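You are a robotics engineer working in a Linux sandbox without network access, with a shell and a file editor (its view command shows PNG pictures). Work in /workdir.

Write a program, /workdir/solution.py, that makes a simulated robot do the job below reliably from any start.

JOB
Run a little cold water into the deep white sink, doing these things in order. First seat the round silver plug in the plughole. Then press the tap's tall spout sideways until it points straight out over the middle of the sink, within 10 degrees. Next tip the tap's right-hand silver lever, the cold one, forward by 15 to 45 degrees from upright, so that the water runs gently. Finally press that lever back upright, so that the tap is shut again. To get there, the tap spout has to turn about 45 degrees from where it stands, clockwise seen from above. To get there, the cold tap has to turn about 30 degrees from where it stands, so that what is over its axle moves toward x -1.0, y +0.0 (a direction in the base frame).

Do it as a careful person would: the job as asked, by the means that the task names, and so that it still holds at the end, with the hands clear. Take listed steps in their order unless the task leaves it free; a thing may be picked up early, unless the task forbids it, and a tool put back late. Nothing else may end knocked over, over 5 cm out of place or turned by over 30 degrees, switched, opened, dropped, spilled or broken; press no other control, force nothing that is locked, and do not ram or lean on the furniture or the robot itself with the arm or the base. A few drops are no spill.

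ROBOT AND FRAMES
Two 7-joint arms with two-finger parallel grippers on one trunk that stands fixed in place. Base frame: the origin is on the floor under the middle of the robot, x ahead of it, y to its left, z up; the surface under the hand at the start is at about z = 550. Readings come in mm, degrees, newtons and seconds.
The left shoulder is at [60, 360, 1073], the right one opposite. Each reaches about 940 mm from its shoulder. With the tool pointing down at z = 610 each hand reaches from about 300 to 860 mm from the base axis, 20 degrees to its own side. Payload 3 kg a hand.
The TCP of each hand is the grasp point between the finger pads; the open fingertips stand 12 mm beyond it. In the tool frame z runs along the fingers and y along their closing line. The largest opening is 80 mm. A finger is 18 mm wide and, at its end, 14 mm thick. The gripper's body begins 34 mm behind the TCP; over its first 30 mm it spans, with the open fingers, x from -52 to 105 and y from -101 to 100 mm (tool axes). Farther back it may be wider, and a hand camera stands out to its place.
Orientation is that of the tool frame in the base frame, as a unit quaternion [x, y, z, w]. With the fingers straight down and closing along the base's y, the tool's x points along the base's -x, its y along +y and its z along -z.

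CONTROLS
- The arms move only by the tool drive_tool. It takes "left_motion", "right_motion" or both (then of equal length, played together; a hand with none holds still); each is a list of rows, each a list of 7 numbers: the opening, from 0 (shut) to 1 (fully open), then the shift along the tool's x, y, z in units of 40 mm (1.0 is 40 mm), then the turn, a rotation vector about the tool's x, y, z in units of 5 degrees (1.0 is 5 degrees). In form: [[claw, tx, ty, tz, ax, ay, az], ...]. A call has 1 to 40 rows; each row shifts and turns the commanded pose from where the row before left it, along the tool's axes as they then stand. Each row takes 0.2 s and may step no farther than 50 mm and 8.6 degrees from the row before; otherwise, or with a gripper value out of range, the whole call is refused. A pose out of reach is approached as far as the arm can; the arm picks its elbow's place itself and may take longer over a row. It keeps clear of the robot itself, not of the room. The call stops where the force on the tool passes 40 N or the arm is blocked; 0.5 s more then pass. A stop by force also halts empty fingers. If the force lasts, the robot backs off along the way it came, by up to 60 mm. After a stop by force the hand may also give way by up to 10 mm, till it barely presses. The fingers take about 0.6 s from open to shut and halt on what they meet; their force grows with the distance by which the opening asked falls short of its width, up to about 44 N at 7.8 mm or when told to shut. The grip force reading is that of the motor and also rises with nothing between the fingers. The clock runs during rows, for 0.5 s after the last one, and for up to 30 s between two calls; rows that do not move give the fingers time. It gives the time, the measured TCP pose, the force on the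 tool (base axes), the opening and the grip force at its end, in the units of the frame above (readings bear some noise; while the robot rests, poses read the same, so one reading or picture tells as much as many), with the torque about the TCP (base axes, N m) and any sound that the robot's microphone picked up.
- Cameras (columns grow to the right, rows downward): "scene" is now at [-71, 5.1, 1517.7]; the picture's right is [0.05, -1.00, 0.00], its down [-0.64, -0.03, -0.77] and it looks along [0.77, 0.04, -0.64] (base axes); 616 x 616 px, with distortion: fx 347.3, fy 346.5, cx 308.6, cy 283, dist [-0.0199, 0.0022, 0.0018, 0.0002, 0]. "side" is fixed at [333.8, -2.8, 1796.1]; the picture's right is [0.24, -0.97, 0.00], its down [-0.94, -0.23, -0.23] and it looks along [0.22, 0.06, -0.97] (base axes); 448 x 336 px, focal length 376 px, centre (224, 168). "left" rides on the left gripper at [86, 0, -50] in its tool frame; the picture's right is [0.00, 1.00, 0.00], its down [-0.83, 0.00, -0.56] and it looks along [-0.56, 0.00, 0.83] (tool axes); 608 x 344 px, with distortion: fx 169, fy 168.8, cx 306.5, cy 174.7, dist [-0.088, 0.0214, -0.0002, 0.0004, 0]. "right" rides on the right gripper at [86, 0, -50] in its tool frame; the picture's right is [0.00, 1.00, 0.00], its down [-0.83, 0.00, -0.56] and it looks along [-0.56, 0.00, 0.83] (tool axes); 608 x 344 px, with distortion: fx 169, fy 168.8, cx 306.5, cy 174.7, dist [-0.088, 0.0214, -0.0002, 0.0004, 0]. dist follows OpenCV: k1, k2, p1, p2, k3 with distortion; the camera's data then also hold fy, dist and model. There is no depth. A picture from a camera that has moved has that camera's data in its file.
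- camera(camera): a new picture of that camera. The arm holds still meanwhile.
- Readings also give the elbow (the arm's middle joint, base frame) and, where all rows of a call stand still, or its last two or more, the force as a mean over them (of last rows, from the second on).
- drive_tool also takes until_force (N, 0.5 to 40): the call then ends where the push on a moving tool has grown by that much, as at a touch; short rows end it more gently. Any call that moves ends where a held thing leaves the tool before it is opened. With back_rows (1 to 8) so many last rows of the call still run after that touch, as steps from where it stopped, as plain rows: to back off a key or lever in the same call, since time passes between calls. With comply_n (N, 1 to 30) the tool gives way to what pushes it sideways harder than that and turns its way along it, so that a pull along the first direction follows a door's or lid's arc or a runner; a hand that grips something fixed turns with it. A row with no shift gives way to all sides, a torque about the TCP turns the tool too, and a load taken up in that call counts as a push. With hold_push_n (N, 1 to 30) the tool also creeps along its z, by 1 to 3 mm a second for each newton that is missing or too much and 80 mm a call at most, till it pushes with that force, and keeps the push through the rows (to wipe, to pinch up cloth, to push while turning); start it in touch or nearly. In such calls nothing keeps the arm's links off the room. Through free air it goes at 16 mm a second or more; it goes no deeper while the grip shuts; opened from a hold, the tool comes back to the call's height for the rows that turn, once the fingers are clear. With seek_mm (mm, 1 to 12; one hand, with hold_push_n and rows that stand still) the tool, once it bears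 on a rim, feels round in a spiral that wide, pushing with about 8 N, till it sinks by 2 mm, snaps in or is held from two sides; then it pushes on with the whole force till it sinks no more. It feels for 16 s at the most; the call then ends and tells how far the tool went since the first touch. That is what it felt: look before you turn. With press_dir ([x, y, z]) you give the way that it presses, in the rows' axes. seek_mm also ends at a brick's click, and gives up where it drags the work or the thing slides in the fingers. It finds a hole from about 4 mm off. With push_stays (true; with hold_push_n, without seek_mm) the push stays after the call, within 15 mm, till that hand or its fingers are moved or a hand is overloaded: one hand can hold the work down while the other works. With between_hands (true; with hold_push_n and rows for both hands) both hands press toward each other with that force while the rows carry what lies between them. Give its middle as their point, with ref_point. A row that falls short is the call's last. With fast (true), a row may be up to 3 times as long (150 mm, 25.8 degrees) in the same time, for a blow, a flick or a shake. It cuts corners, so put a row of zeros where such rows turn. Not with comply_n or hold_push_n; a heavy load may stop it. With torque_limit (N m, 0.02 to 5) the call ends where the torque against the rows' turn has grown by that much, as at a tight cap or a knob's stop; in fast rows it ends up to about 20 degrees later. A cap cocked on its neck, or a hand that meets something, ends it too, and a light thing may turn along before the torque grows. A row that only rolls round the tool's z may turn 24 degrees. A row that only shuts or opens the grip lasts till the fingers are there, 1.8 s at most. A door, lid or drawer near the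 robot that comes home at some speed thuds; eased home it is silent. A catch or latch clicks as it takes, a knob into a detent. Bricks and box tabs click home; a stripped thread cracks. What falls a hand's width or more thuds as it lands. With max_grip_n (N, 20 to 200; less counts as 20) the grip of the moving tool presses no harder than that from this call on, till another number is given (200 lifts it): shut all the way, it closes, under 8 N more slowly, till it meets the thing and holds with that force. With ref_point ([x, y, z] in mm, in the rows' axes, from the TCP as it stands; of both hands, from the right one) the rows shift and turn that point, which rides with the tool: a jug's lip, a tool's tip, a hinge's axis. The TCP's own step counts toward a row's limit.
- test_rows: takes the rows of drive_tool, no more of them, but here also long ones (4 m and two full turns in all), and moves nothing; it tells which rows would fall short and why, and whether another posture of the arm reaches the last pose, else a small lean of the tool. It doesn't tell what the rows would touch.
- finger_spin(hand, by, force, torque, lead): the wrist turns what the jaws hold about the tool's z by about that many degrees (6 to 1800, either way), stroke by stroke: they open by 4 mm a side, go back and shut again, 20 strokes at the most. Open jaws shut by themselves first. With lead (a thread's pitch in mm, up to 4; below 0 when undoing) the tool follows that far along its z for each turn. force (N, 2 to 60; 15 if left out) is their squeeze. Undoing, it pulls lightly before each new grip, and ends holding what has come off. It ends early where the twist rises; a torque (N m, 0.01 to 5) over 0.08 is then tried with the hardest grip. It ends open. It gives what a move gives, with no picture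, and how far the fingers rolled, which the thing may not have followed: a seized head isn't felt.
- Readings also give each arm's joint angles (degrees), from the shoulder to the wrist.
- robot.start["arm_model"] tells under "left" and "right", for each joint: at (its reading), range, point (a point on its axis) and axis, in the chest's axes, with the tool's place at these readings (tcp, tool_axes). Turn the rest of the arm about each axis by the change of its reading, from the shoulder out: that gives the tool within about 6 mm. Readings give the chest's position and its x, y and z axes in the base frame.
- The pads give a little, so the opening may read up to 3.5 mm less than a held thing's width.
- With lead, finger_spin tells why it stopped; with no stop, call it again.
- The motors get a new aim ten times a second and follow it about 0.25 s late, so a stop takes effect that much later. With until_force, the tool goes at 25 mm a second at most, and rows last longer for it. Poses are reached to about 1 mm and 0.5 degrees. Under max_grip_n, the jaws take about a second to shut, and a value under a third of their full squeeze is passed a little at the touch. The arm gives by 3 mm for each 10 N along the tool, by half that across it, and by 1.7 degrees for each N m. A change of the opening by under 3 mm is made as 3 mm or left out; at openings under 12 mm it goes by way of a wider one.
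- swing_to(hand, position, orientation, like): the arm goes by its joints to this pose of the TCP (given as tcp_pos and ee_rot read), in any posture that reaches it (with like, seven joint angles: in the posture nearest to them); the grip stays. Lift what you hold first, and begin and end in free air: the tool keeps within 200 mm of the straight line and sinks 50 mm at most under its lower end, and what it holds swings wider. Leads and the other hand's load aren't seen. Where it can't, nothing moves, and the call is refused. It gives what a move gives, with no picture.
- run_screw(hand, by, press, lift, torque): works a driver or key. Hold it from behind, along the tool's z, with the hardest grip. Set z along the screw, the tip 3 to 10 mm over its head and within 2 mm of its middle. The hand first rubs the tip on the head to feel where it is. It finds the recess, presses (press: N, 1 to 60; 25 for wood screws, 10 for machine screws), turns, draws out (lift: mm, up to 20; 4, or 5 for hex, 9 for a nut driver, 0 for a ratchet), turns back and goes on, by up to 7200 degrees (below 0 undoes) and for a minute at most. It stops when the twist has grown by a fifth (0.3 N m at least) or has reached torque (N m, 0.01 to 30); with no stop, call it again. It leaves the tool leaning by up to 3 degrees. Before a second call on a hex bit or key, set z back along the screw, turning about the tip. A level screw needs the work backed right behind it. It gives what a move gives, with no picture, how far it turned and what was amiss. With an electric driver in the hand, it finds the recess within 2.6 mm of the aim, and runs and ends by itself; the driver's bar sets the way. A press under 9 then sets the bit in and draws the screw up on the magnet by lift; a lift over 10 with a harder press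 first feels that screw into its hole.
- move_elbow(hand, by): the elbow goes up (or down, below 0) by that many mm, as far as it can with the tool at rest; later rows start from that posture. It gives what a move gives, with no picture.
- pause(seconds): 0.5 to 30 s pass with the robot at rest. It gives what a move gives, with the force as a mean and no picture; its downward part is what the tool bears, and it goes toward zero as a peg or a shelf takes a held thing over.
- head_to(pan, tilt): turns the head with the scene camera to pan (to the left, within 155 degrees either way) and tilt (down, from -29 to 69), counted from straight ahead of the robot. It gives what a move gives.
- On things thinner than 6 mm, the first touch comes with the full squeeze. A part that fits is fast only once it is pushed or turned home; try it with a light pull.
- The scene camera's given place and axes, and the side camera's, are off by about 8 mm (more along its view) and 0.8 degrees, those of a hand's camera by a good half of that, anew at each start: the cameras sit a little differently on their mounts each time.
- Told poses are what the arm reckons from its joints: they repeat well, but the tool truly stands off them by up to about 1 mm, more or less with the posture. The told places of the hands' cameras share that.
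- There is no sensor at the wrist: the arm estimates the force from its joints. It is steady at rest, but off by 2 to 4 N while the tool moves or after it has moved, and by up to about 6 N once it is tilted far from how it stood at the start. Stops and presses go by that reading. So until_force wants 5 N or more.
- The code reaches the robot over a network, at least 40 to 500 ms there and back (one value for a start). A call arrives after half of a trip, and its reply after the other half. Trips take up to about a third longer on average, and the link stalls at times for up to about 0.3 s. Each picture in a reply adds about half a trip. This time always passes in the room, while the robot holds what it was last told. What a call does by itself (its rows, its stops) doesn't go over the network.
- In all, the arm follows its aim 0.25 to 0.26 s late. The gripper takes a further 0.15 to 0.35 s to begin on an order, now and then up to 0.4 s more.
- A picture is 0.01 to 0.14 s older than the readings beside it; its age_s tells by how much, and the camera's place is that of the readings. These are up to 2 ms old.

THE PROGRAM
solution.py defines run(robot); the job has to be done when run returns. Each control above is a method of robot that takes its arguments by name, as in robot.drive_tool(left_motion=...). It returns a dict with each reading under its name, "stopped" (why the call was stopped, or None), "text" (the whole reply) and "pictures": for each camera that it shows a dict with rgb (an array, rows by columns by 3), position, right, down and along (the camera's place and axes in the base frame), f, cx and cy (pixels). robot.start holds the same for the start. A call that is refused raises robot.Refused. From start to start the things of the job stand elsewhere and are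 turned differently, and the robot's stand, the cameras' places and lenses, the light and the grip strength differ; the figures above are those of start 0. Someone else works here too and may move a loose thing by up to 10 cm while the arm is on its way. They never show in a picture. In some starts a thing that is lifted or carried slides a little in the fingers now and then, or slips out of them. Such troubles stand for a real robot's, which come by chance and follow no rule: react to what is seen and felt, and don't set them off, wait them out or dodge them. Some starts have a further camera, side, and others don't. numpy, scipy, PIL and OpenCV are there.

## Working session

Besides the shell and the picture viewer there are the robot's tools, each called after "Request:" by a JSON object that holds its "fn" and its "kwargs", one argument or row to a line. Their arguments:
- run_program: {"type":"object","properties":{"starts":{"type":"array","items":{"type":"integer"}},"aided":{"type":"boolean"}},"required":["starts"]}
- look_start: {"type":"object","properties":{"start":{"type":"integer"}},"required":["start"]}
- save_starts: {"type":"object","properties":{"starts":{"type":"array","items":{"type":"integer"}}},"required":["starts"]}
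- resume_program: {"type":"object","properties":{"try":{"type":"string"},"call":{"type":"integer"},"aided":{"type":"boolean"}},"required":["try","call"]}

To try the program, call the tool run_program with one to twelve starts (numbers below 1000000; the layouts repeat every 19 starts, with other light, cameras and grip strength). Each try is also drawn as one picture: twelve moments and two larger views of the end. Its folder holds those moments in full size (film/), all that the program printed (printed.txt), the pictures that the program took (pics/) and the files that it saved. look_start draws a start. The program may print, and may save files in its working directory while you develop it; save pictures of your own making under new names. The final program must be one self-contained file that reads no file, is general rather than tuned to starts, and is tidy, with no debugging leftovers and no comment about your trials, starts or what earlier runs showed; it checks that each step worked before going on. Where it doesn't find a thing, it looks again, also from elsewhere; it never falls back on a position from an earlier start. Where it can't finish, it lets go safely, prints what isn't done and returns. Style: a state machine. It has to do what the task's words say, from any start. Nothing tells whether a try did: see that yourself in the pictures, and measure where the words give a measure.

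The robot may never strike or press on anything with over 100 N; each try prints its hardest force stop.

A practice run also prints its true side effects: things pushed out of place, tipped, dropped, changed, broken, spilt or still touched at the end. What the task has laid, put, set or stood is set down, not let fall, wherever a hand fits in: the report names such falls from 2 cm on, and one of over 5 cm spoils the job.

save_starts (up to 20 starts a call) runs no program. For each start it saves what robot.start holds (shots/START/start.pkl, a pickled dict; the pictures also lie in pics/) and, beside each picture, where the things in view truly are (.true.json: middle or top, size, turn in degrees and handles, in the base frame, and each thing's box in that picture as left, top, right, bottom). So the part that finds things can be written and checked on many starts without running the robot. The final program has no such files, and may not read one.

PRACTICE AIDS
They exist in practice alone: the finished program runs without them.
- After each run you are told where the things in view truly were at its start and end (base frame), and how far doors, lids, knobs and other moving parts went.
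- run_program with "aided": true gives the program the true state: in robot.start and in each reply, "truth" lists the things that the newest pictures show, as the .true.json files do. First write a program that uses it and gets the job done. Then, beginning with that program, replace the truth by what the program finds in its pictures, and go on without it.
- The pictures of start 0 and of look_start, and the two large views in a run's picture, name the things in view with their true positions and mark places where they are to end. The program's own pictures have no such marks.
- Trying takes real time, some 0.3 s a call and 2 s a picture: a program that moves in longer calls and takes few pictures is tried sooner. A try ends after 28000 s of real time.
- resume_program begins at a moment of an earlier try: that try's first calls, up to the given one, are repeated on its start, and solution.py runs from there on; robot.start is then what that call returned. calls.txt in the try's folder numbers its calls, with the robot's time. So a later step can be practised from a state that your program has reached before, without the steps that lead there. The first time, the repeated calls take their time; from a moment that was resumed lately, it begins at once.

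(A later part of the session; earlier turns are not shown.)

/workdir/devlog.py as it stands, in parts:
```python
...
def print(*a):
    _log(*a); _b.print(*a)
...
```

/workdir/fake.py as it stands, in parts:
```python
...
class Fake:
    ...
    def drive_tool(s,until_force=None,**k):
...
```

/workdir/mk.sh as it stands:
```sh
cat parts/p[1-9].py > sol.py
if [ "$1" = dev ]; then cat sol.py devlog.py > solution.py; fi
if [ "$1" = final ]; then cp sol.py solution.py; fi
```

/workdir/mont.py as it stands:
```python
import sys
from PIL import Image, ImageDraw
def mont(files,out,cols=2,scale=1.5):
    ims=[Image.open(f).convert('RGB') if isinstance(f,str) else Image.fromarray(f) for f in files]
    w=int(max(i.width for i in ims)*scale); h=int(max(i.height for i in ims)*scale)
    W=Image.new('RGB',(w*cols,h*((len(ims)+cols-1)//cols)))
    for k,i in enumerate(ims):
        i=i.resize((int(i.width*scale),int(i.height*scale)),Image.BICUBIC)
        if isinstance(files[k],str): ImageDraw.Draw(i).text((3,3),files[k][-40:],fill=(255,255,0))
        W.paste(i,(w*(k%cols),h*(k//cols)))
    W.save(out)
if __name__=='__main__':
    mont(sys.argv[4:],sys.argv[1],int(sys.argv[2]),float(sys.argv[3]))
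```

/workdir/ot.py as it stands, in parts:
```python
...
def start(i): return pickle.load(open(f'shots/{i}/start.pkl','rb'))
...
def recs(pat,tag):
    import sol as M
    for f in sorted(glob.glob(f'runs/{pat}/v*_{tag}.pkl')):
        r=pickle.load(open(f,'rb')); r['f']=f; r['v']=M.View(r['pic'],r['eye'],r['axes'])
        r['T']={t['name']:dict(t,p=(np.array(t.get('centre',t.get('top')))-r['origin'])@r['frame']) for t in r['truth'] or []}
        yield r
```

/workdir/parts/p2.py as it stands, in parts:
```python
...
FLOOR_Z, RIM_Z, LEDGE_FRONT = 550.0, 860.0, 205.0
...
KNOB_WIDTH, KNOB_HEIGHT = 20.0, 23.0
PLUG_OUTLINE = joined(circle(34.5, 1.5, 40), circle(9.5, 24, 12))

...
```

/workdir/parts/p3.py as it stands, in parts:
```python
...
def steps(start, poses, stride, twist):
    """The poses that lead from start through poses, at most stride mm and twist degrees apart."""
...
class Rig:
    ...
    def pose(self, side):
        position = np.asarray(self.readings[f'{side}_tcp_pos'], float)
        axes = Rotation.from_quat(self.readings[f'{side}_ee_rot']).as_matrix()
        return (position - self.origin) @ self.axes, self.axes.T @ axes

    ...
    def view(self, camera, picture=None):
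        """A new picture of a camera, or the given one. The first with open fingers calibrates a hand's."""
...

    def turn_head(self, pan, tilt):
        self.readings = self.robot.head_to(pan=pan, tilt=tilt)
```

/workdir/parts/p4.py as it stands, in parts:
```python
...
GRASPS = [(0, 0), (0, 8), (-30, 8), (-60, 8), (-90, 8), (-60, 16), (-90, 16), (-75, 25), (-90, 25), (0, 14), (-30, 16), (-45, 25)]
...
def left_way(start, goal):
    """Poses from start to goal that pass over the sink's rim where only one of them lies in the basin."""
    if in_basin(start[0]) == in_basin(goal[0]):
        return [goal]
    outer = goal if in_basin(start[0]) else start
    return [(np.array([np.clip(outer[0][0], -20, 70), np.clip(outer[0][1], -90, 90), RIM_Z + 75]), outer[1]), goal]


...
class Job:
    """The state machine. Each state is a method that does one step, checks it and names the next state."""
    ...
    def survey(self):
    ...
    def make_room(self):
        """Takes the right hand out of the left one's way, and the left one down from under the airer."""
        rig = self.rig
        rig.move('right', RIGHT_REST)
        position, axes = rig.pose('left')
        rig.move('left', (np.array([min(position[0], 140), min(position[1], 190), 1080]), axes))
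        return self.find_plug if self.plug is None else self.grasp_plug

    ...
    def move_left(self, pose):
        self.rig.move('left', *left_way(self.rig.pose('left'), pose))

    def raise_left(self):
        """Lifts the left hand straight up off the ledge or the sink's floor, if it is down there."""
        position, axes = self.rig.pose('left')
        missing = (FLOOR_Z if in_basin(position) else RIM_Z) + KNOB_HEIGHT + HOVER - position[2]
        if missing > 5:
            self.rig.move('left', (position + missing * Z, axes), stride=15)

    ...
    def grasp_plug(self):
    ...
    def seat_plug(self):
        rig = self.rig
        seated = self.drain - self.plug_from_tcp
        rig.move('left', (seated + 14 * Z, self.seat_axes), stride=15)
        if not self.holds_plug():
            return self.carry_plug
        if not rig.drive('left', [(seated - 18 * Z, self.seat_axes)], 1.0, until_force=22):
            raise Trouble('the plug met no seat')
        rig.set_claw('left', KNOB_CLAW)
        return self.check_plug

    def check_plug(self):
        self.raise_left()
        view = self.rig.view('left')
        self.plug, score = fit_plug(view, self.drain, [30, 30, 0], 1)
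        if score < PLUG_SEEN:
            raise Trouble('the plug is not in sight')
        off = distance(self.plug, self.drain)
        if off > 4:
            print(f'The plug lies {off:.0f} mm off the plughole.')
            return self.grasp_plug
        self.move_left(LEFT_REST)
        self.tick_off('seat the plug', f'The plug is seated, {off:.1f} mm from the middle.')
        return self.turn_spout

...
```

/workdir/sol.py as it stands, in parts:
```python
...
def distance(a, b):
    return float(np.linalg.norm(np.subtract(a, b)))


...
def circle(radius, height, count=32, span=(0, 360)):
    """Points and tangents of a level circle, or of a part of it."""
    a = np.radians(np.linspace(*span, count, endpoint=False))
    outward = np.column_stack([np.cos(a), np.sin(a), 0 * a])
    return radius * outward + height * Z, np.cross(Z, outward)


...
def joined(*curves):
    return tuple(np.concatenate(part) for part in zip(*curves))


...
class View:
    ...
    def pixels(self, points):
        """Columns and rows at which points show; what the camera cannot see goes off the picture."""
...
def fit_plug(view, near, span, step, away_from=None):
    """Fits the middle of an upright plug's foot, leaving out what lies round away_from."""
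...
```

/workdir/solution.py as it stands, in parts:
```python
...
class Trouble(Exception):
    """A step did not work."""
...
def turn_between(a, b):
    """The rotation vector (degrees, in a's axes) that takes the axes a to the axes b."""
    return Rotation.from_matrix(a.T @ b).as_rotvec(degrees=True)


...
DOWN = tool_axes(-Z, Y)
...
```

View /workdir/my/a.png

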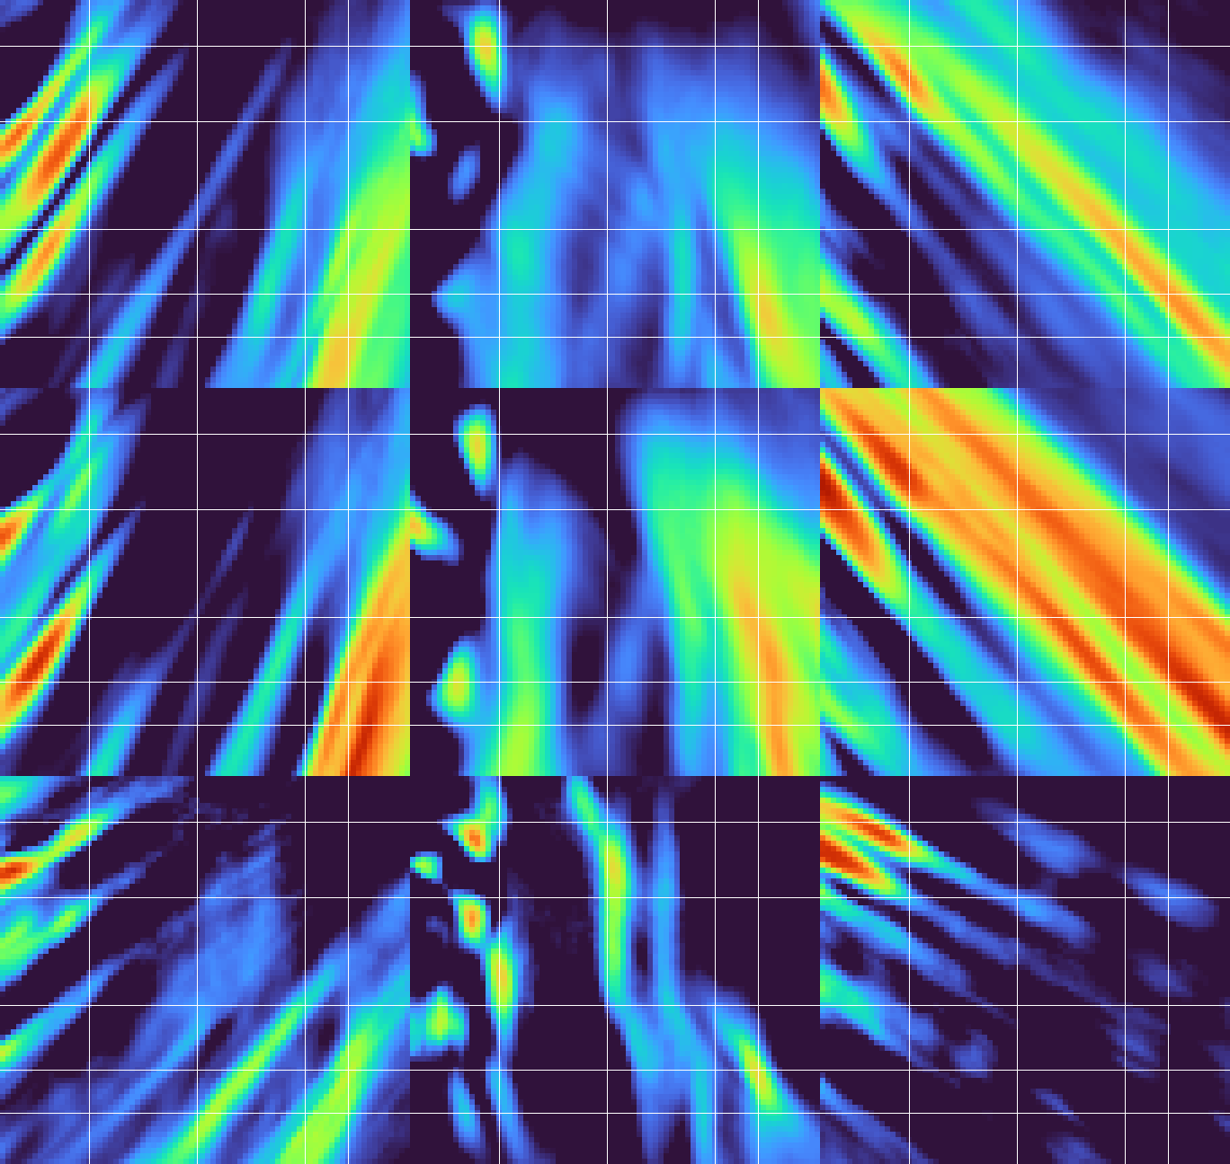

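View /workdir/my/b.png

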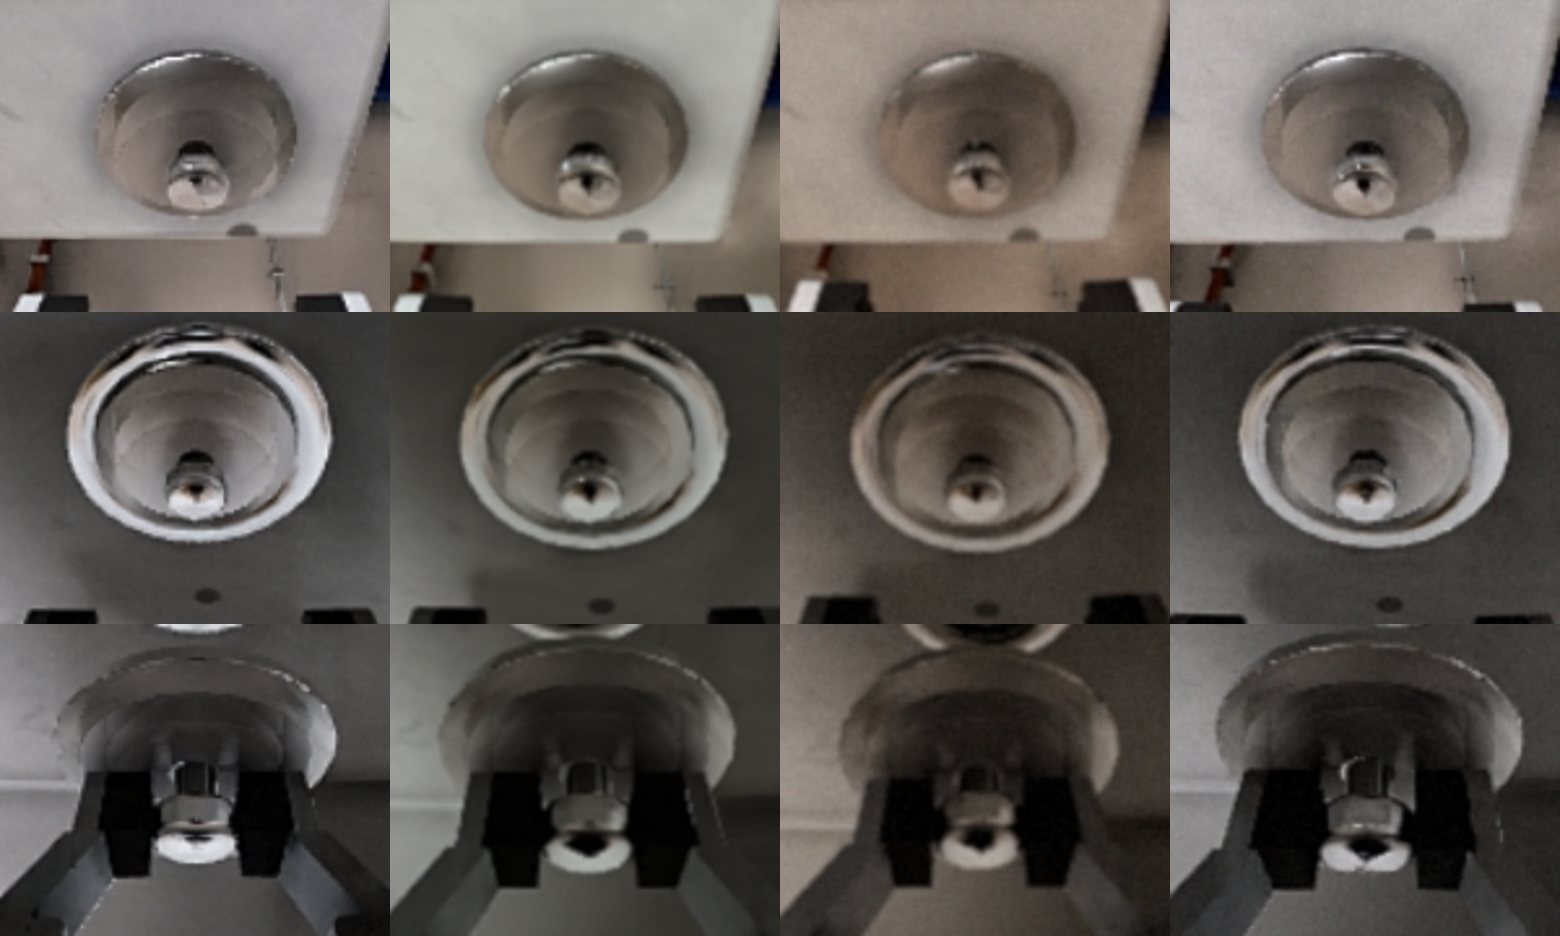

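```bash
cd /workdir && cat > t9.py <<'EOF'
from ot import *
import sol as M
from sol import *
np.set_printoptions(precision=1,suppress=True,linewidth=200)
G=[r for r in recs('00[78]*','grasp_plug') if r['T']['plug']['p'][2]>800 and distance(r['T']['plug']['p'][:2],r['pose'][0][:2])<15]; C=list(recs('00[78]*','check_plug')); Hd=list(recs('00[78]*','carry_plug'))
def foot(r): return r['T']['plug']['p']-13.3*Z
def ev(name,m,mh=None):
    print(name)
    for S,span,mm in((G,[16,16,0],m),(C,[30,30,0],m),(Hd,[8,8,6],mh or m)):
        M.PLUG_OUTLINE=mm; o=[fit_plug(r['v'],foot(r),span,1) for r in S]; e=np.array([p-foot(r) for (p,_),r in zip(o,S)]); s=[x[1] for x in o]
        print('  mean',e.mean(0),'sd',e.std(0),'max',np.abs(e).max(0),'score',round(min(s),2),round(np.mean(s),2))
ev('old',M.PLUG_OUTLINE)
for rim in((34,3),(34,2),(34.3,2.5)):
  for k in((8.7,26.3),(9,25.5)):
    ev((rim,k),joined(circle(*rim,36),circle(*k,16),circle(5.8,5,6,(110,270))),joined(circle(*rim,24,(85,283)),circle(*k,16),circle(5.8,5,6,(110,270))))
EOF
python t9.py
```

```text
old
  mean [ 1.5 -0.3  0. ] sd [0.5 0.5 0. ] max [2.1 1.  0. ] score 0.47 0.51
  mean [-1.  -0.4  0. ] sd [1.4 1.  0. ] max [2.5 2.1 0. ] score 0.53 0.57
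  mean [1.8 0.2 1. ] sd [1.2 0.4 0.8] max [3.5 1.2 2.8] score 0.28 0.35
((34, 3), (8.7, 26.3))
  mean [ 0.4 -0.2  0. ] sd [0.6 0.7 0. ] max [1.1 1.6 0. ] score 0.45 0.5
  mean [-1.2 -0.3  0. ] sd [1.6 0.6 0. ] max [3.4 1.6 0. ] score 0.49 0.55
  mean [-0.4  0.1 -0.5] sd [1.2 0.4 0.7] max [1.6 1.3 2. ] score 0.4 0.5
((34, 3), (9, 25.5))
  mean [ 0.5 -0.   0. ] sd [0.5 0.7 0. ] max [1.  1.4 0. ] score 0.46 0.51
  mean [-1.  -0.4  0. ] sd [1.5 0.6 0. ] max [3.  1.5 0. ] score 0.51 0.54
  mean [ 0.7  0.2 -0.2] sd [0.9 0.3 0.9] max [1.9 1.  2.4] score 0.39 0.48
((34, 2), (8.7, 26.3))
  mean [ 0.8 -0.3  0. ] sd [0.5 0.5 0. ] max [1.6 1.  0. ] score 0.42 0.49
  mean [-1.5 -0.2  0. ] sd [1.7 0.7 0. ] max [3.4 1.6 0. ] score 0.5 0.54
  mean [ 0.1  0.4 -0.8] sd [1.  0.5 0.6] max [1.9 1.8 1.8] score 0.4 0.49
((34, 2), (9, 25.5))
  mean [ 1.  -0.1  0. ] sd [0.5 0.6 0. ] max [1.6 1.1 0. ] score 0.44 0.5
  mean [-0.9 -0.4  0. ] sd [1.5 0.6 0. ] max [2.9 1.5 0. ] score 0.5 0.54
  mean [-0.1  0.2  0.4] sd [1.3 0.5 1. ] max [2.7 1.4 2.9] score 0.41 0.48
((34.3, 2.5), (8.7, 26.3))
  mean [ 0.5 -0.2  0. ] sd [0.6 0.5 0. ] max [1.4 1.  0. ] score 0.46 0.51
  mean [-1.3 -0.1  0. ] sd [1.6 0.6 0. ] max [3.2 1.6 0. ] score 0.5 0.55
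  mean [ 0.4  0.1 -1. ] sd [1.1 0.5 0.5] max [2.6 1.4 2. ] score 0.4 0.5
((34.3, 2.5), (9, 25.5))
  mean [ 0.7 -0.1  0. ] sd [0.4 0.6 0. ] max [1.2 1.1 0. ] score 0.47 0.52
  mean [-0.7 -0.3  0. ] sd [1.5 0.6 0. ] max [2.6 1.6 0. ] score 0.5 0.55
  mean [ 0.8  0.2 -0.1] sd [1.3 0.4 0.9] max [2.7 1.  2. ] score 0.4 0.49
```

```bash
cd /workdir && python - <<'EOF'
s=open('parts/p2.py').read()
s=s.replace("PLUG_OUTLINE = joined(circle(34.5, 1.5, 40), circle(9.5, 24, 12))","PLUG_OUTLINE = joined(circle(34, 3, 36), circle(8.8, 26, 16), circle(5.8, 5, 6, (110, 270)))")
open('parts/p2.py','w').write(s)
s=open('parts/p3.py').read()
s=s.replace('''    def turn_head(''','''    def press_down(self, side, force):
        way = (-Z @ self.pose(side)[1]).tolist()
        rows = [[self.claw[side], 0, 0, 0, 0, 0, 0]] * 8
        self.readings = self.robot.drive_tool(**{f'{side}_motion': rows}, hold_push_n=force, press_dir=way)

    def turn_head(''')
open('parts/p3.py','w').write(s)
s=open('parts/p4.py').read()
s=s.replace("""1.0, until_force=22):
            raise Trouble('the plug met no seat')
""","""1.5, until_force=7):
            raise Trouble('the plug met no seat')
        rig.press_down('left', 26)
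""").replace("if off > 4:","if off > 6:")
open('parts/p4.py','w').write(s)
EOF
cat > h_drop.py <<'EOF'
def run(robot):
    j=Job(robot); rig=j.rig; rng=np.random.default_rng(int(sum(robot.start['pictures']['scene']['rgb'][300,300].astype(int))))
    j.survey(); j.make_room()
    def truth():
        for c in('left','right','scene'):
            t=[t for t in robot.camera(camera=c)['truth'] if t['name']=='plug']
            if t: return t[0]
    GRASPS.extend([(y,t) for t in(8,16,25) for y in(-150,-120,30,60,90)])
    for k in range(6):
        try:
            st=j.grasp_plug()
            if st!=j.carry_plug: st=j.grasp_plug()
            j.raise_left()
            top=np.array([250,200,938.]),j.seat_axes
            j.move_left(top)
            way=list(steps(rig.pose('left'),left_way(top,(np.array([0,0,675.]),j.seat_axes)),35,7)); n=int(rng.integers(0,8)); rows=[]; last=rig.pose('left')
            for i,p in enumerate(way[:n+4]):
                rows.append([0. if i<n else .6,*((p[0]-last[0])@last[1]/40).tolist(),*(turn_between(last[1],p[1])/5).tolist()]); last=p
            rig.readings=robot.drive_tool(left_motion=rows); rig.claw['left']=.6; rig.readings=robot.pause(seconds=4)
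            j.move_left((np.array([-60,0,930.]),DOWN)); t=truth(); p=(np.array(t['centre'])-rig.origin)@rig.axes
            print('drop',n,p.round(),'tilt',t['tilt'],t.get('foot_top_z'))
            j.plug=np.append(p[:2],RIM_Z if p[2]>800 else FLOOR_Z)
            if t['tilt']>15:
                print(t); rig.view('left'); q=np.clip(p[:2],[-120,-120],[80,120])
                j.move_left((np.append(q,j.plug[2]+130),DOWN)); rig.view('left'); return
        except Trouble as e:
            print(e); return
EOF
sh mk.sh dev; cat h_drop.py >> solution.py
```

```text
(no output)
```

Request:
{"fn": "run_program", "kwargs": {
  "starts": [10,11,12,13,14],
  "aided": true
}}

```text
start 10: the program ran to its end; ended at 23 s after 12 calls; force stops 0; side effects: deep sink drain plug was dropped, not set down; picture: runs/009_start10/film.png
truly, at the start (base frame, mm): plug middle [734.0, 220.0, 873.0], turned -90.0 degrees; deep sink plug hole top [465.0, 0.0, 550.0], turned -90.0 degrees; tap spout middle [682.0, -55.0, 1130.0], turned to 45.0 degrees (shut 0.0, open 60.0); cold tap middle [737.0, -64.0, 931.0], turned to -0.0 degrees (shut 0.0, open 85.0); mangle pressure screw middle [770.0, -530.0, 1201.0], turned to 0.0 degrees (shut 0.0, open 270.0); mangle roller yoke middle [770.0, -530.0, 1092.0], slid to 0.0 (shut 0.0, open 4.0); mangle top roller middle [770.0, -530.0, 1052.0], turned to 0.0 degrees (shut 0.0, open 360.0); carousel peg middle [780.0, -448.0, 1545.0], turned to -0.0 degrees (shut 0.0, open 17.0); carousel peg middle [820.0, -397.0, 1545.0], turned to -0.0 degrees (shut 0.0, open 17.0); carousel peg middle [765.0, -510.0, 1545.0], turned to -0.0 degrees (shut 0.0, open 17.0); hot tap middle [737.0, 63.0, 931.0], turned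 to 0.0 degrees (shut 0.0, open 85.0); mangle crank middle [770.0, -543.0, 995.0], turned to -0.0 degrees (shut 0.0, open 360.0); carousel peg middle [878.0, -370.0, 1545.0], turned to -0.0 degrees (shut 0.0, open 17.0); carousel peg middle [780.0, -573.0, 1545.0], turned to -0.0 degrees (shut 0.0, open 17.0); mangle drip tray middle [770.0, -530.0, 925.0], turned -90.0 degrees; carousel peg middle [942.0, -370.0, 1545.0], turned to -0.0 degrees (shut 0.0, open 17.0)
truly, at the end (base frame, mm): plug middle [617.0, 217.0, 563.0], turned -28.0 degrees; deep sink plug hole top [465.0, 0.0, 550.0], turned -90.0 degrees; tap spout middle [682.0, -55.0, 1130.0], turned to 45.0 degrees (shut 0.0, open 60.0); cold tap middle [737.0, -64.0, 931.0], turned to -0.0 degrees (shut 0.0, open 85.0); hot tap middle [737.0, 63.0, 931.0], turned to 0.0 degrees (shut 0.0, open 85.0); mangle roller yoke middle [770.0, -530.0, 1092.0], slid to 0.0 (shut 0.0, open 4.0)
truly, parts that move: tap spout turns from 0 (shut) to 60 (open) degrees: 45 at the start, 45 to 45 on the way, 45 at the end; cold tap turns from 0 (shut) to 85 (open) degrees: -0 at the start, -0 to -0 on the way, -0 at the end; mangle pressure screw turns from 0 (shut) to 270 (open) degrees: 0 at the start, 0 to 0 on the way, 0 at the end; mangle roller yoke slides from 0 (shut) to 4 (open) mm: 0 at the start, 0 to 0 on the way, 0 at the end; mangle top roller turns from 0 (shut) to 360 (open) degrees: 0 at the start, 0 to 0 on the way, 0 at the end; carousel peg turns from 0 (shut) to 17 (open) degrees: -0 at the start, -0 to -0 on the way, -0 at the end; carousel peg turns from 0 (shut) to 17 (open) degrees: -0 at the start, -0 to -0 on the way, -0 at the end; carousel peg turns from 0 (shut) to 17 (open) degrees: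 -0 at the start, -0 to -0 on the way, -0 at the end
drop 0 [148. 217. 563.] tilt 0 [550.0, 577.0]
the hand has no room at the plug

start 11: the program ran to its end; ended at 159 s after 62 calls; force stops 0; side effects: deep sink drain plug was dropped, not set down; picture: runs/009_start11/film.png
truly, at the start (base frame, mm): plug middle [784.0, 120.0, 873.0], turned -90.0 degrees; deep sink plug hole top [515.0, -100.0, 550.0], turned -90.0 degrees; tap spout middle [732.0, -155.0, 1130.0], turned to 45.0 degrees (shut 0.0, open 60.0); cold tap middle [787.0, -164.0, 931.0], turned to -0.0 degrees (shut 0.0, open 85.0); heated airer switch middle [627.0, 230.0, 1416.0], turned to -10.0 degrees (shut -10.0, open 10.0); mangle pressure screw middle [820.0, -630.0, 1201.0], turned to 0.0 degrees (shut 0.0, open 270.0); mangle roller yoke middle [820.0, -630.0, 1092.0], slid to 0.0 (shut 0.0, open 4.0)
truly, at the end (base frame, mm): plug middle [569.0, -32.0, 563.0], turned -73.0 degrees; deep sink plug hole top [515.0, -100.0, 550.0], turned -90.0 degrees; tap spout middle [732.0, -155.0, 1130.0], turned to 45.0 degrees (shut 0.0, open 60.0); cold tap middle [787.0, -164.0, 931.0], turned to -0.0 degrees (shut 0.0, open 85.0); hot tap middle [787.0, -37.0, 931.0], turned to 0.0 degrees (shut 0.0, open 85.0); mangle pressure screw middle [820.0, -630.0, 1201.0], turned to 0.0 degrees (shut 0.0, open 270.0); mangle roller yoke middle [820.0, -630.0, 1092.0], slid to 0.0 (shut 0.0, open 4.0)
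truly, parts that move: tap spout turns from 0 (shut) to 60 (open) degrees: 45 at the start, 45 to 45 on the way, 45 at the end; cold tap turns from 0 (shut) to 85 (open) degrees: -0 at the start, -0 to -0 on the way, -0 at the end; heated airer switch turns from -10 (shut) to 10 (open) degrees: -10 at the start, -10 to -10 on the way, -10 at the end; mangle pressure screw turns from 0 (shut) to 270 (open) degrees: 0 at the start, 0 to 0 on the way, 0 at the end; mangle roller yoke slides from 0 (shut) to 4 (open) mm: 0 at the start, 0 to 0 on the way, 0 at the end; hot tap turns from 0 (shut) to 85 (open) degrees: 0 at the start, 0 to 0 on the way, 0 at the end
drop 4 [100. 109. 563.] tilt 0 [550.0, 577.0]
drop 7 [ 31.  98. 563.] tilt 0 [550.0, 577.0]
drop 1 [123. 122. 563.] tilt 0 [550.0, 577.0]
drop 7 [ 57.  72. 563.] tilt 0 [550.0, 577.0]
drop 4 [101. 106. 563.] tilt 0 [550.0, 577.0]
drop 6 [ 56.  73. 563.] tilt 0 [550.0, 577.0]

start 12: the program ran to its end; ended at 22 s after 13 calls; force stops 0; side effects: deep sink drain plug tipped; deep sink drain plug was dropped, not set down; picture: runs/009_start12/film.png
truly, at the start (base frame, mm): plug middle [734.0, 220.0, 873.0], turned -90.0 degrees; deep sink plug hole top [465.0, 0.0, 550.0], turned -90.0 degrees; tap spout middle [682.0, -55.0, 1130.0], turned to 45.0 degrees (shut 0.0, open 60.0); cold tap middle [737.0, -64.0, 931.0], turned to -0.0 degrees (shut 0.0, open 85.0); hot tap middle [737.0, 63.0, 931.0], turned to 0.0 degrees (shut 0.0, open 85.0); mangle pressure screw middle [770.0, -530.0, 1201.0], turned to 0.0 degrees (shut 0.0, open 270.0); mangle roller yoke middle [770.0, -530.0, 1092.0], slid to 0.0 (shut 0.0, open 4.0)
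truly, at the end (base frame, mm): plug middle [317.0, 163.0, 567.0], turned -91.0 degrees; deep sink plug hole top [465.0, 0.0, 550.0], turned -90.0 degrees; tap spout middle [682.0, -55.0, 1130.0], turned to 45.0 degrees (shut 0.0, open 60.0); cold tap middle [737.0, -64.0, 931.0], turned to -0.0 degrees (shut 0.0, open 85.0); hot tap middle [737.0, 63.0, 931.0], turned to 0.0 degrees (shut 0.0, open 85.0); mangle pressure screw middle [770.0, -530.0, 1201.0], turned to 0.0 degrees (shut 0.0, open 270.0); mangle roller yoke middle [770.0, -530.0, 1092.0], slid to 0.0 (shut 0.0, open 4.0)
truly, parts that move: tap spout turns from 0 (shut) to 60 (open) degrees: 45 at the start, 45 to 45 on the way, 45 at the end; cold tap turns from 0 (shut) to 85 (open) degrees: -0 at the start, -0 to -0 on the way, -0 at the end; hot tap turns from 0 (shut) to 85 (open) degrees: 0 at the start, 0 to 0 on the way, 0 at the end; mangle pressure screw turns from 0 (shut) to 270 (open) degrees: 0 at the start, 0 to 0 on the way, 0 at the end; mangle roller yoke slides from 0 (shut) to 4 (open) mm: 0 at the start, 0 to 0 on the way, 0 at the end
drop 1 [-144.  161.  567.] tilt 140 [535.0, 599.0]
{'name': 'plug', 'centre': [317.0, 163.0, 567.0], 'size': [68.0, 68.0, 27.0], 'yaw': -91.0, 'tilt': 140, 'foot_top_z': [535.0, 599.0], 'handles': [[312.0, 163.0, 560.0]]}
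the left arm has no clear way

start 13: the program ran to its end; ended at 135 s after 64 calls; force stops 0; side effects: deep sink drain plug was dropped, not set down; picture: runs/009_start13/film.png
truly, at the start (base frame, mm): plug middle [734.0, 220.0, 873.0], turned -90.0 degrees; deep sink plug hole top [465.0, 0.0, 550.0], turned -90.0 degrees; tap spout middle [682.0, -55.0, 1130.0], turned to 45.0 degrees (shut 0.0, open 60.0); cold tap middle [737.0, -64.0, 931.0], turned to -0.0 degrees (shut 0.0, open 85.0); hot tap middle [737.0, 64.0, 931.0], turned to 0.0 degrees (shut 0.0, open 85.0); mangle pressure screw middle [770.0, -530.0, 1201.0], turned to 0.0 degrees (shut 0.0, open 270.0)
truly, at the end (base frame, mm): plug middle [558.0, 106.0, 563.0], turned -92.0 degrees; deep sink plug hole top [465.0, 0.0, 550.0], turned -90.0 degrees; tap spout middle [682.0, -55.0, 1130.0], turned to 45.0 degrees (shut 0.0, open 60.0); cold tap middle [737.0, -64.0, 931.0], turned to -0.0 degrees (shut 0.0, open 85.0); hot tap middle [737.0, 64.0, 931.0], turned to 0.0 degrees (shut 0.0, open 85.0); mangle roller yoke middle [770.0, -530.0, 1092.0], slid to 0.0 (shut 0.0, open 4.0)
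truly, parts that move: tap spout turns from 0 (shut) to 60 (open) degrees: 45 at the start, 45 to 45 on the way, 45 at the end; cold tap turns from 0 (shut) to 85 (open) degrees: -0 at the start, -0 to -0 on the way, -0 at the end; hot tap turns from 0 (shut) to 85 (open) degrees: 0 at the start, 0 to 0 on the way, 0 at the end; mangle pressure screw turns from 0 (shut) to 270 (open) degrees: 0 at the start, 0 to 0 on the way, 0 at the end; mangle roller yoke slides from 0 (shut) to 4 (open) mm: 0 at the start, 0 to 0 on the way, 0 at the end
drop 3 [116. 122. 563.] tilt 0 [550.0, 577.0]
drop 4 [107. 114. 563.] tilt 0 [550.0, 577.0]
drop 4 [104. 109. 563.] tilt 0 [550.0, 577.0]
drop 4 [105. 115. 563.] tilt 0 [550.0, 577.0]
drop 6 [ 55.  79. 563.] tilt 0 [550.0, 577.0]
drop 3 [ 98. 110. 563.] tilt 0 [550.0, 577.0]

start 14: the program ran to its end; ended at 40 s after 17 calls; force stops 0; side effects: deep sink drain plug is still touched; deep sink drain plug was dropped, not set down; picture: runs/009_start14/film.png
truly, at the start (base frame, mm): plug middle [734.0, 220.0, 873.0], turned -90.0 degrees; deep sink plug hole top [465.0, 0.0, 550.0], turned -90.0 degrees; tap spout middle [682.0, -55.0, 1130.0], turned to 45.0 degrees (shut 0.0, open 60.0); cold tap middle [737.0, -64.0, 931.0], turned to -0.0 degrees (shut 0.0, open 85.0); heated airer switch middle [577.0, 330.0, 1416.0], turned to -10.0 degrees (shut -10.0, open 10.0); mangle pressure screw middle [770.0, -530.0, 1201.0], turned to 0.0 degrees (shut 0.0, open 270.0); mangle roller yoke middle [770.0, -530.0, 1092.0], slid to 0.0 (shut 0.0, open 4.0); mangle top roller middle [770.0, -530.0, 1052.0], turned to 0.0 degrees (shut 0.0, open 360.0); carousel peg middle [766.0, -510.0, 1545.0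], turned to -0.0 degrees (shut 0.0, open 17.0)
truly, at the end (base frame, mm): plug middle [507.0, 160.0, 619.0], turned -93.0 degrees; deep sink plug hole top [465.0, 0.0, 550.0], turned -90.0 degrees; tap spout middle [682.0, -55.0, 1130.0], turned to 45.0 degrees (shut 0.0, open 60.0); cold tap middle [737.0, -64.0, 931.0], turned to -0.0 degrees (shut 0.0, open 85.0); hot tap middle [737.0, 64.0, 931.0], turned to 0.0 degrees (shut 0.0, open 85.0); mangle pressure screw middle [770.0, -530.0, 1201.0], turned to 0.0 degrees (shut 0.0, open 270.0); mangle roller yoke middle [770.0, -530.0, 1092.0], slid to 0.0 (shut 0.0, open 4.0); mangle top roller middle [770.0, -530.0, 1052.0], turned to 0.0 degrees (shut 0.0, open 360.0)
truly, parts that move: tap spout turns from 0 (shut) to 60 (open) degrees: 45 at the start, 45 to 45 on the way, 45 at the end; cold tap turns from 0 (shut) to 85 (open) degrees: -0 at the start, -0 to -0 on the way, -0 at the end; heated airer switch turns from -10 (shut) to 10 (open) degrees: -10 at the start, -10 to -10 on the way, -10 at the end; mangle pressure screw turns from 0 (shut) to 270 (open) degrees: 0 at the start, 0 to 0 on the way, 0 at the end; mangle roller yoke slides from 0 (shut) to 4 (open) mm: 0 at the start, 0 to 0 on the way, 0 at the end; mangle top roller turns from 0 (shut) to 360 (open) degrees: 0 at the start, 0 to 0 on the way, 0 at the end; carousel peg turns from 0 (shut) to 17 (open) degrees: -0 at the start, -0 to -0 on the way, -0 at the end; hot tap turns from 0 (shut) to 85 (open) degrees: 0 at the start, 0 to 0 on the way, 0 at the end
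drop 1 [ 43. 164. 563.] tilt 0 [550.0, 577.0]
the left arm has no clear way
```

```bash
cd /workdir && ls runs/009_start12 runs/009_start10 && python -c "
from ot import *
import sol as M
ims=[]
for r in list(recs('009_start12','run')):
    c,ro=r['v'].pixels(r['T']['plug']['p'][None]); c,ro=int(c[0]),int(ro[0]); print(c,ro)
    ims+= [r['pic']['rgb'], cv2.resize(np.pad(r['pic']['rgb'],((50,50),(50,50),(0,0)))[ro+20:ro+80,c:c+100],None,fx=5.7,fy=5.7,interpolation=cv2.INTER_CUBIC)]
mont(ims,'my/a.png',2,1.2)
"
```

```text
runs/009_start10:
calls.txt
dev.txt
film
film.png
pics
printed.txt
solution.py
v01_survey.pkl
v02_survey.pkl
v03_survey.pkl
v04_survey.pkl
v05_survey.pkl
v06_grasp_plug.pkl

runs/009_start12:
calls.txt
dev.txt
film
film.png
pics
printed.txt
solution.py
v01_survey.pkl
v02_survey.pkl
v03_survey.pkl
v04_survey.pkl
v05_survey.pkl
v06_grasp_plug.pkl
v07_run.pkl
382 67
```

View /workdir/my/a.png

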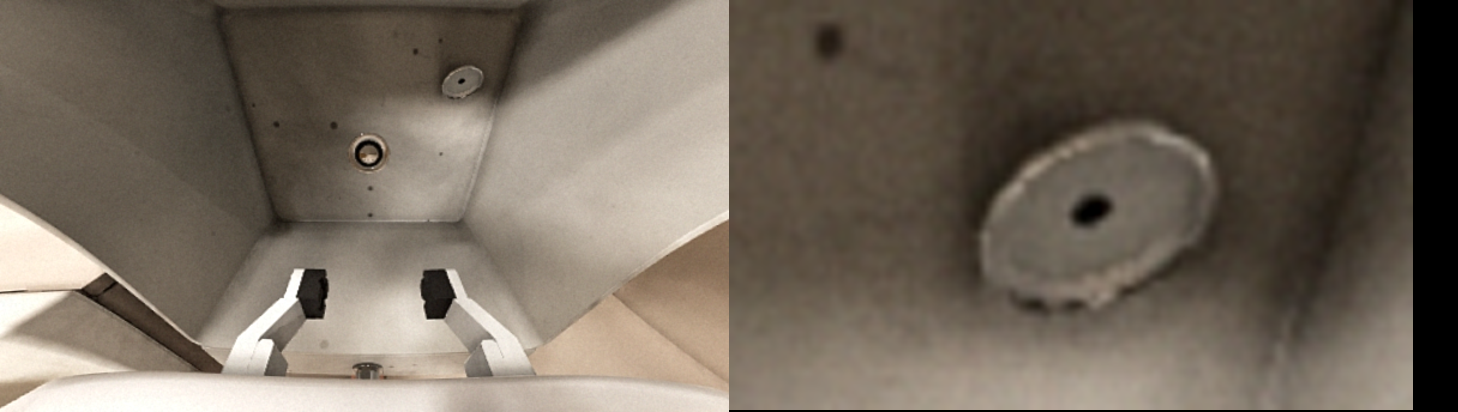

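```bash
cd /workdir; ls; cat mk.sh; wc -l parts/*.py; cat parts/p1.py
```

```text
devlog.py
fake.py
h_drop.py
kin_dev.py
lib_dev.py
mk.sh
mont.py
my
old_dev_solution.py
ot.py
padfit.py
parts
pics
plan_dev.py
runs
shots
sol.py
solution.py
start0
t1.py
t2.py
t3.py
t4.py
t5.py
t6.py
t7.py
t8.py
t9.py
tab.py
vis_dev.py
cat parts/p[1-9].py > sol.py
if [ "$1" = dev ]; then cat sol.py devlog.py > solution.py; fi
if [ "$1" = final ]; then cp sol.py solution.py; fi
  158 parts/p1.py
  105 parts/p2.py
  201 parts/p3.py
  358 parts/p4.py
  822 total
"""Runs a little cold water into the deep sink.

The left hand seats the plug; the right hand then presses the spout over the middle of the sink,
tips the cold lever forward and presses it back upright. Everything is found by fitting its outline
to the pictures. Lengths are in mm, angles in degrees. Once the sink is found, places are given in
the sink's frame: the origin is on the room's floor under the plughole, x runs from the sink's front
to its back, y to its left.
"""
import itertools
from collections import Counter

import cv2
import numpy as np
from scipy.spatial.transform import Rotation

X, Y, Z = np.eye(3)
HANDS = 'left', 'right'


class Trouble(Exception):
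    """A step did not work."""


# ---------------------------------------------------------------- geometry

def unit(v):
    v = np.asarray(v, float)
    return v / np.linalg.norm(v, axis=-1, keepdims=True)


def distance(a, b):
    return float(np.linalg.norm(np.subtract(a, b)))


def turn(axis, degrees):
    """The rotation matrix about an axis; for an array of angles, one matrix each."""
    return Rotation.from_rotvec(np.radians(degrees)[..., None] * axis).as_matrix()


def turn_between(a, b):
    """The rotation vector (degrees, in a's axes) that takes the axes a to the axes b."""
    return Rotation.from_matrix(a.T @ b).as_rotvec(degrees=True)


def tool_axes(fingers, closing):
    """Tool axes with the fingers along one direction, closing as nearly as may be along another."""
    z = unit(fingers)
    x = unit(np.cross(closing, z))
    return np.column_stack([x, np.cross(z, x), z])


DOWN = tool_axes(-Z, Y)


def circle(radius, height, count=32, span=(0, 360)):
    """Points and tangents of a level circle, or of a part of it."""
    a = np.radians(np.linspace(*span, count, endpoint=False))
    outward = np.column_stack([np.cos(a), np.sin(a), 0 * a])
    return radius * outward + height * Z, np.cross(Z, outward)


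def line(start, end, count):
    """Points and tangents of a straight line."""
    return np.linspace(start, end, count), np.tile(unit(np.subtract(end, start)), (count, 1))


def joined(*curves):
    return tuple(np.concatenate(part) for part in zip(*curves))


def search(score, centre, span, step, keep=1):
    """Maximises score on a grid round centre, then refines the best places. Gives (place, score)."""
    def grid(middle, reach, pitch):
        counts = np.round(reach / pitch).astype(int)
        return middle + pitch * np.array(list(itertools.product(*(range(-n, n + 1) for n in counts))))

    def scores(places):
        return np.concatenate([score(places[i:i + 2000]) for i in range(0, len(places), 2000)])

    span, step = np.broadcast_arrays(np.asarray(span, float), np.asarray(step, float), centre)[:2]
    coarse = grid(np.asarray(centre, float), span, step)
    values = scores(coarse)
    found = []
    for _ in range(keep):
        place = coarse[values.argmax()]
        values[(np.abs(coarse - place) <= 2.5 * step).all(1)] = -np.inf
        for pitch in (step / 2 ** k for k in range(1, 5)):
            near = grid(place, 2 * pitch * (span > 0), pitch)
            near_values = scores(near)
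            place = near[near_values.argmax()]
        found.append((place, float(near_values.max())))
    return max(found, key=lambda fit: fit[1])


# ---------------------------------------------------------------- pictures

class View:
    """One picture, against which outlines in space can be tested."""

    def __init__(self, picture, eye, axes):
        self.eye, self.axes = eye, axes
        self.focal = picture['f'], picture.get('fy', picture['f'])
        self.centre = picture['cx'], picture['cy']
        self.lens = picture.get('dist', (0, 0, 0, 0, 0))
        rgb = np.asarray(picture['rgb'], np.float32)
        self.tone = cv2.GaussianBlur(np.sqrt(rgb), (0, 0), 0.7)
        self.light = self.tone.max(2)
        gx, gy = (cv2.Sobel(self.tone, -1, *order, scale=1 / 8) for order in ((1, 0), (0, 1)))
        xx, yy, xy = (gx * gx).mean(2), (gy * gy).mean(2), (gx * gy).mean(2)
        slope = np.sqrt(xx + yy) + 1e-6
        self.grain = np.dstack([yy - xx, -2 * xy]) / (slope * (slope + 0.3))[..., None]

    def pixels(self, points):
        """Columns and rows at which points show; what the camera cannot see goes off the picture."""
        local = ((points - self.eye) @ self.axes).astype(np.float32)
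        depth = np.maximum(local[..., 2], 1)
        x, y = np.clip(local[..., 0] / depth, -4, 4), np.clip(local[..., 1] / depth, -4, 4)
        k1, k2, p1, p2, k3 = map(float, self.lens)
        r2 = x * x + y * y
        gain = 1 + r2 * (k1 + r2 * (k2 + r2 * k3))
        column = self.centre[0] + self.focal[0] * (x * gain + 2 * p1 * x * y + p2 * (r2 + 2 * x * x))
        row = self.centre[1] + self.focal[1] * (y * gain + 2 * p2 * x * y + p1 * (r2 + 2 * y * y))
        unseen = (local[..., 2] < 1) | (r2 > 6)
        return np.where(unseen, -9, column).astype(np.float32), row.astype(np.float32)

    def sample(self, image, points):
        column, row = (part.reshape(-1, part.shape[-1]) for part in self.pixels(points))
        values = cv2.remap(image, column, row, cv2.INTER_LINEAR)
        return values.reshape(points.shape[:-1] + image.shape[2:])

    def edges(self, points, tangents):
        """How well, from -1 to 1, an edge runs through each point along its tangent."""
        dx, dy = np.subtract(self.pixels(points + tangents), self.pixels(points))
        grain = self.sample(self.grain, points)
        return (grain[..., 0] * (dx * dx - dy * dy) + grain[..., 1] * 2 * dx * dy) / (dx * dx + dy * dy + 1e-9)

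    def tube_edges(self, points, tangents, radius):
        """The same for a shiny tube's flanks. Its own streaks do not count: there is none beside it."""
        rays = points - self.eye
        across = unit(np.cross(tangents, rays))
        beside = radius + 2.5 * np.linalg.norm(rays, axis=-1, keepdims=True) / self.focal[0]
        return sum(self.edges(points + side * radius * across, tangents)
                   - 0.7 * np.maximum(self.edges(points + side * beside * across, tangents), 0)
                   for side in (-1, 1)) / 2


def fit_camera_offset(view):
    """Fits how far a hand's camera sits off its told place, by the open black pads. All in the tool's frame."""
    corners = np.array([[9.5, 41.1, 9.5], [9.5, 48.8, 9.5], [9.5, 48.8, -4.5], [-9.5, 48.8, -4.5], [-9.5, 41.1, -4.5]])
    points, tangents = joined(*(line(a + 0.15 * (b - a), b - 0.15 * (b - a), 6) for a, b in zip(corners, corners[1:])))
    outward = 0.7 * unit(np.cross(tangents, points - view.eye))
    points, outward = (np.vstack([part, part * [1, -1, 1]]) for part in (points, outward))

    def contrast(offsets):
        rim = points - offsets[:, None]
        return np.clip(view.sample(view.light, rim + outward) - view.sample(view.light, rim - outward), -3, 8).mean(1)

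    return search(contrast, np.zeros(3), 15, 1.25)
```

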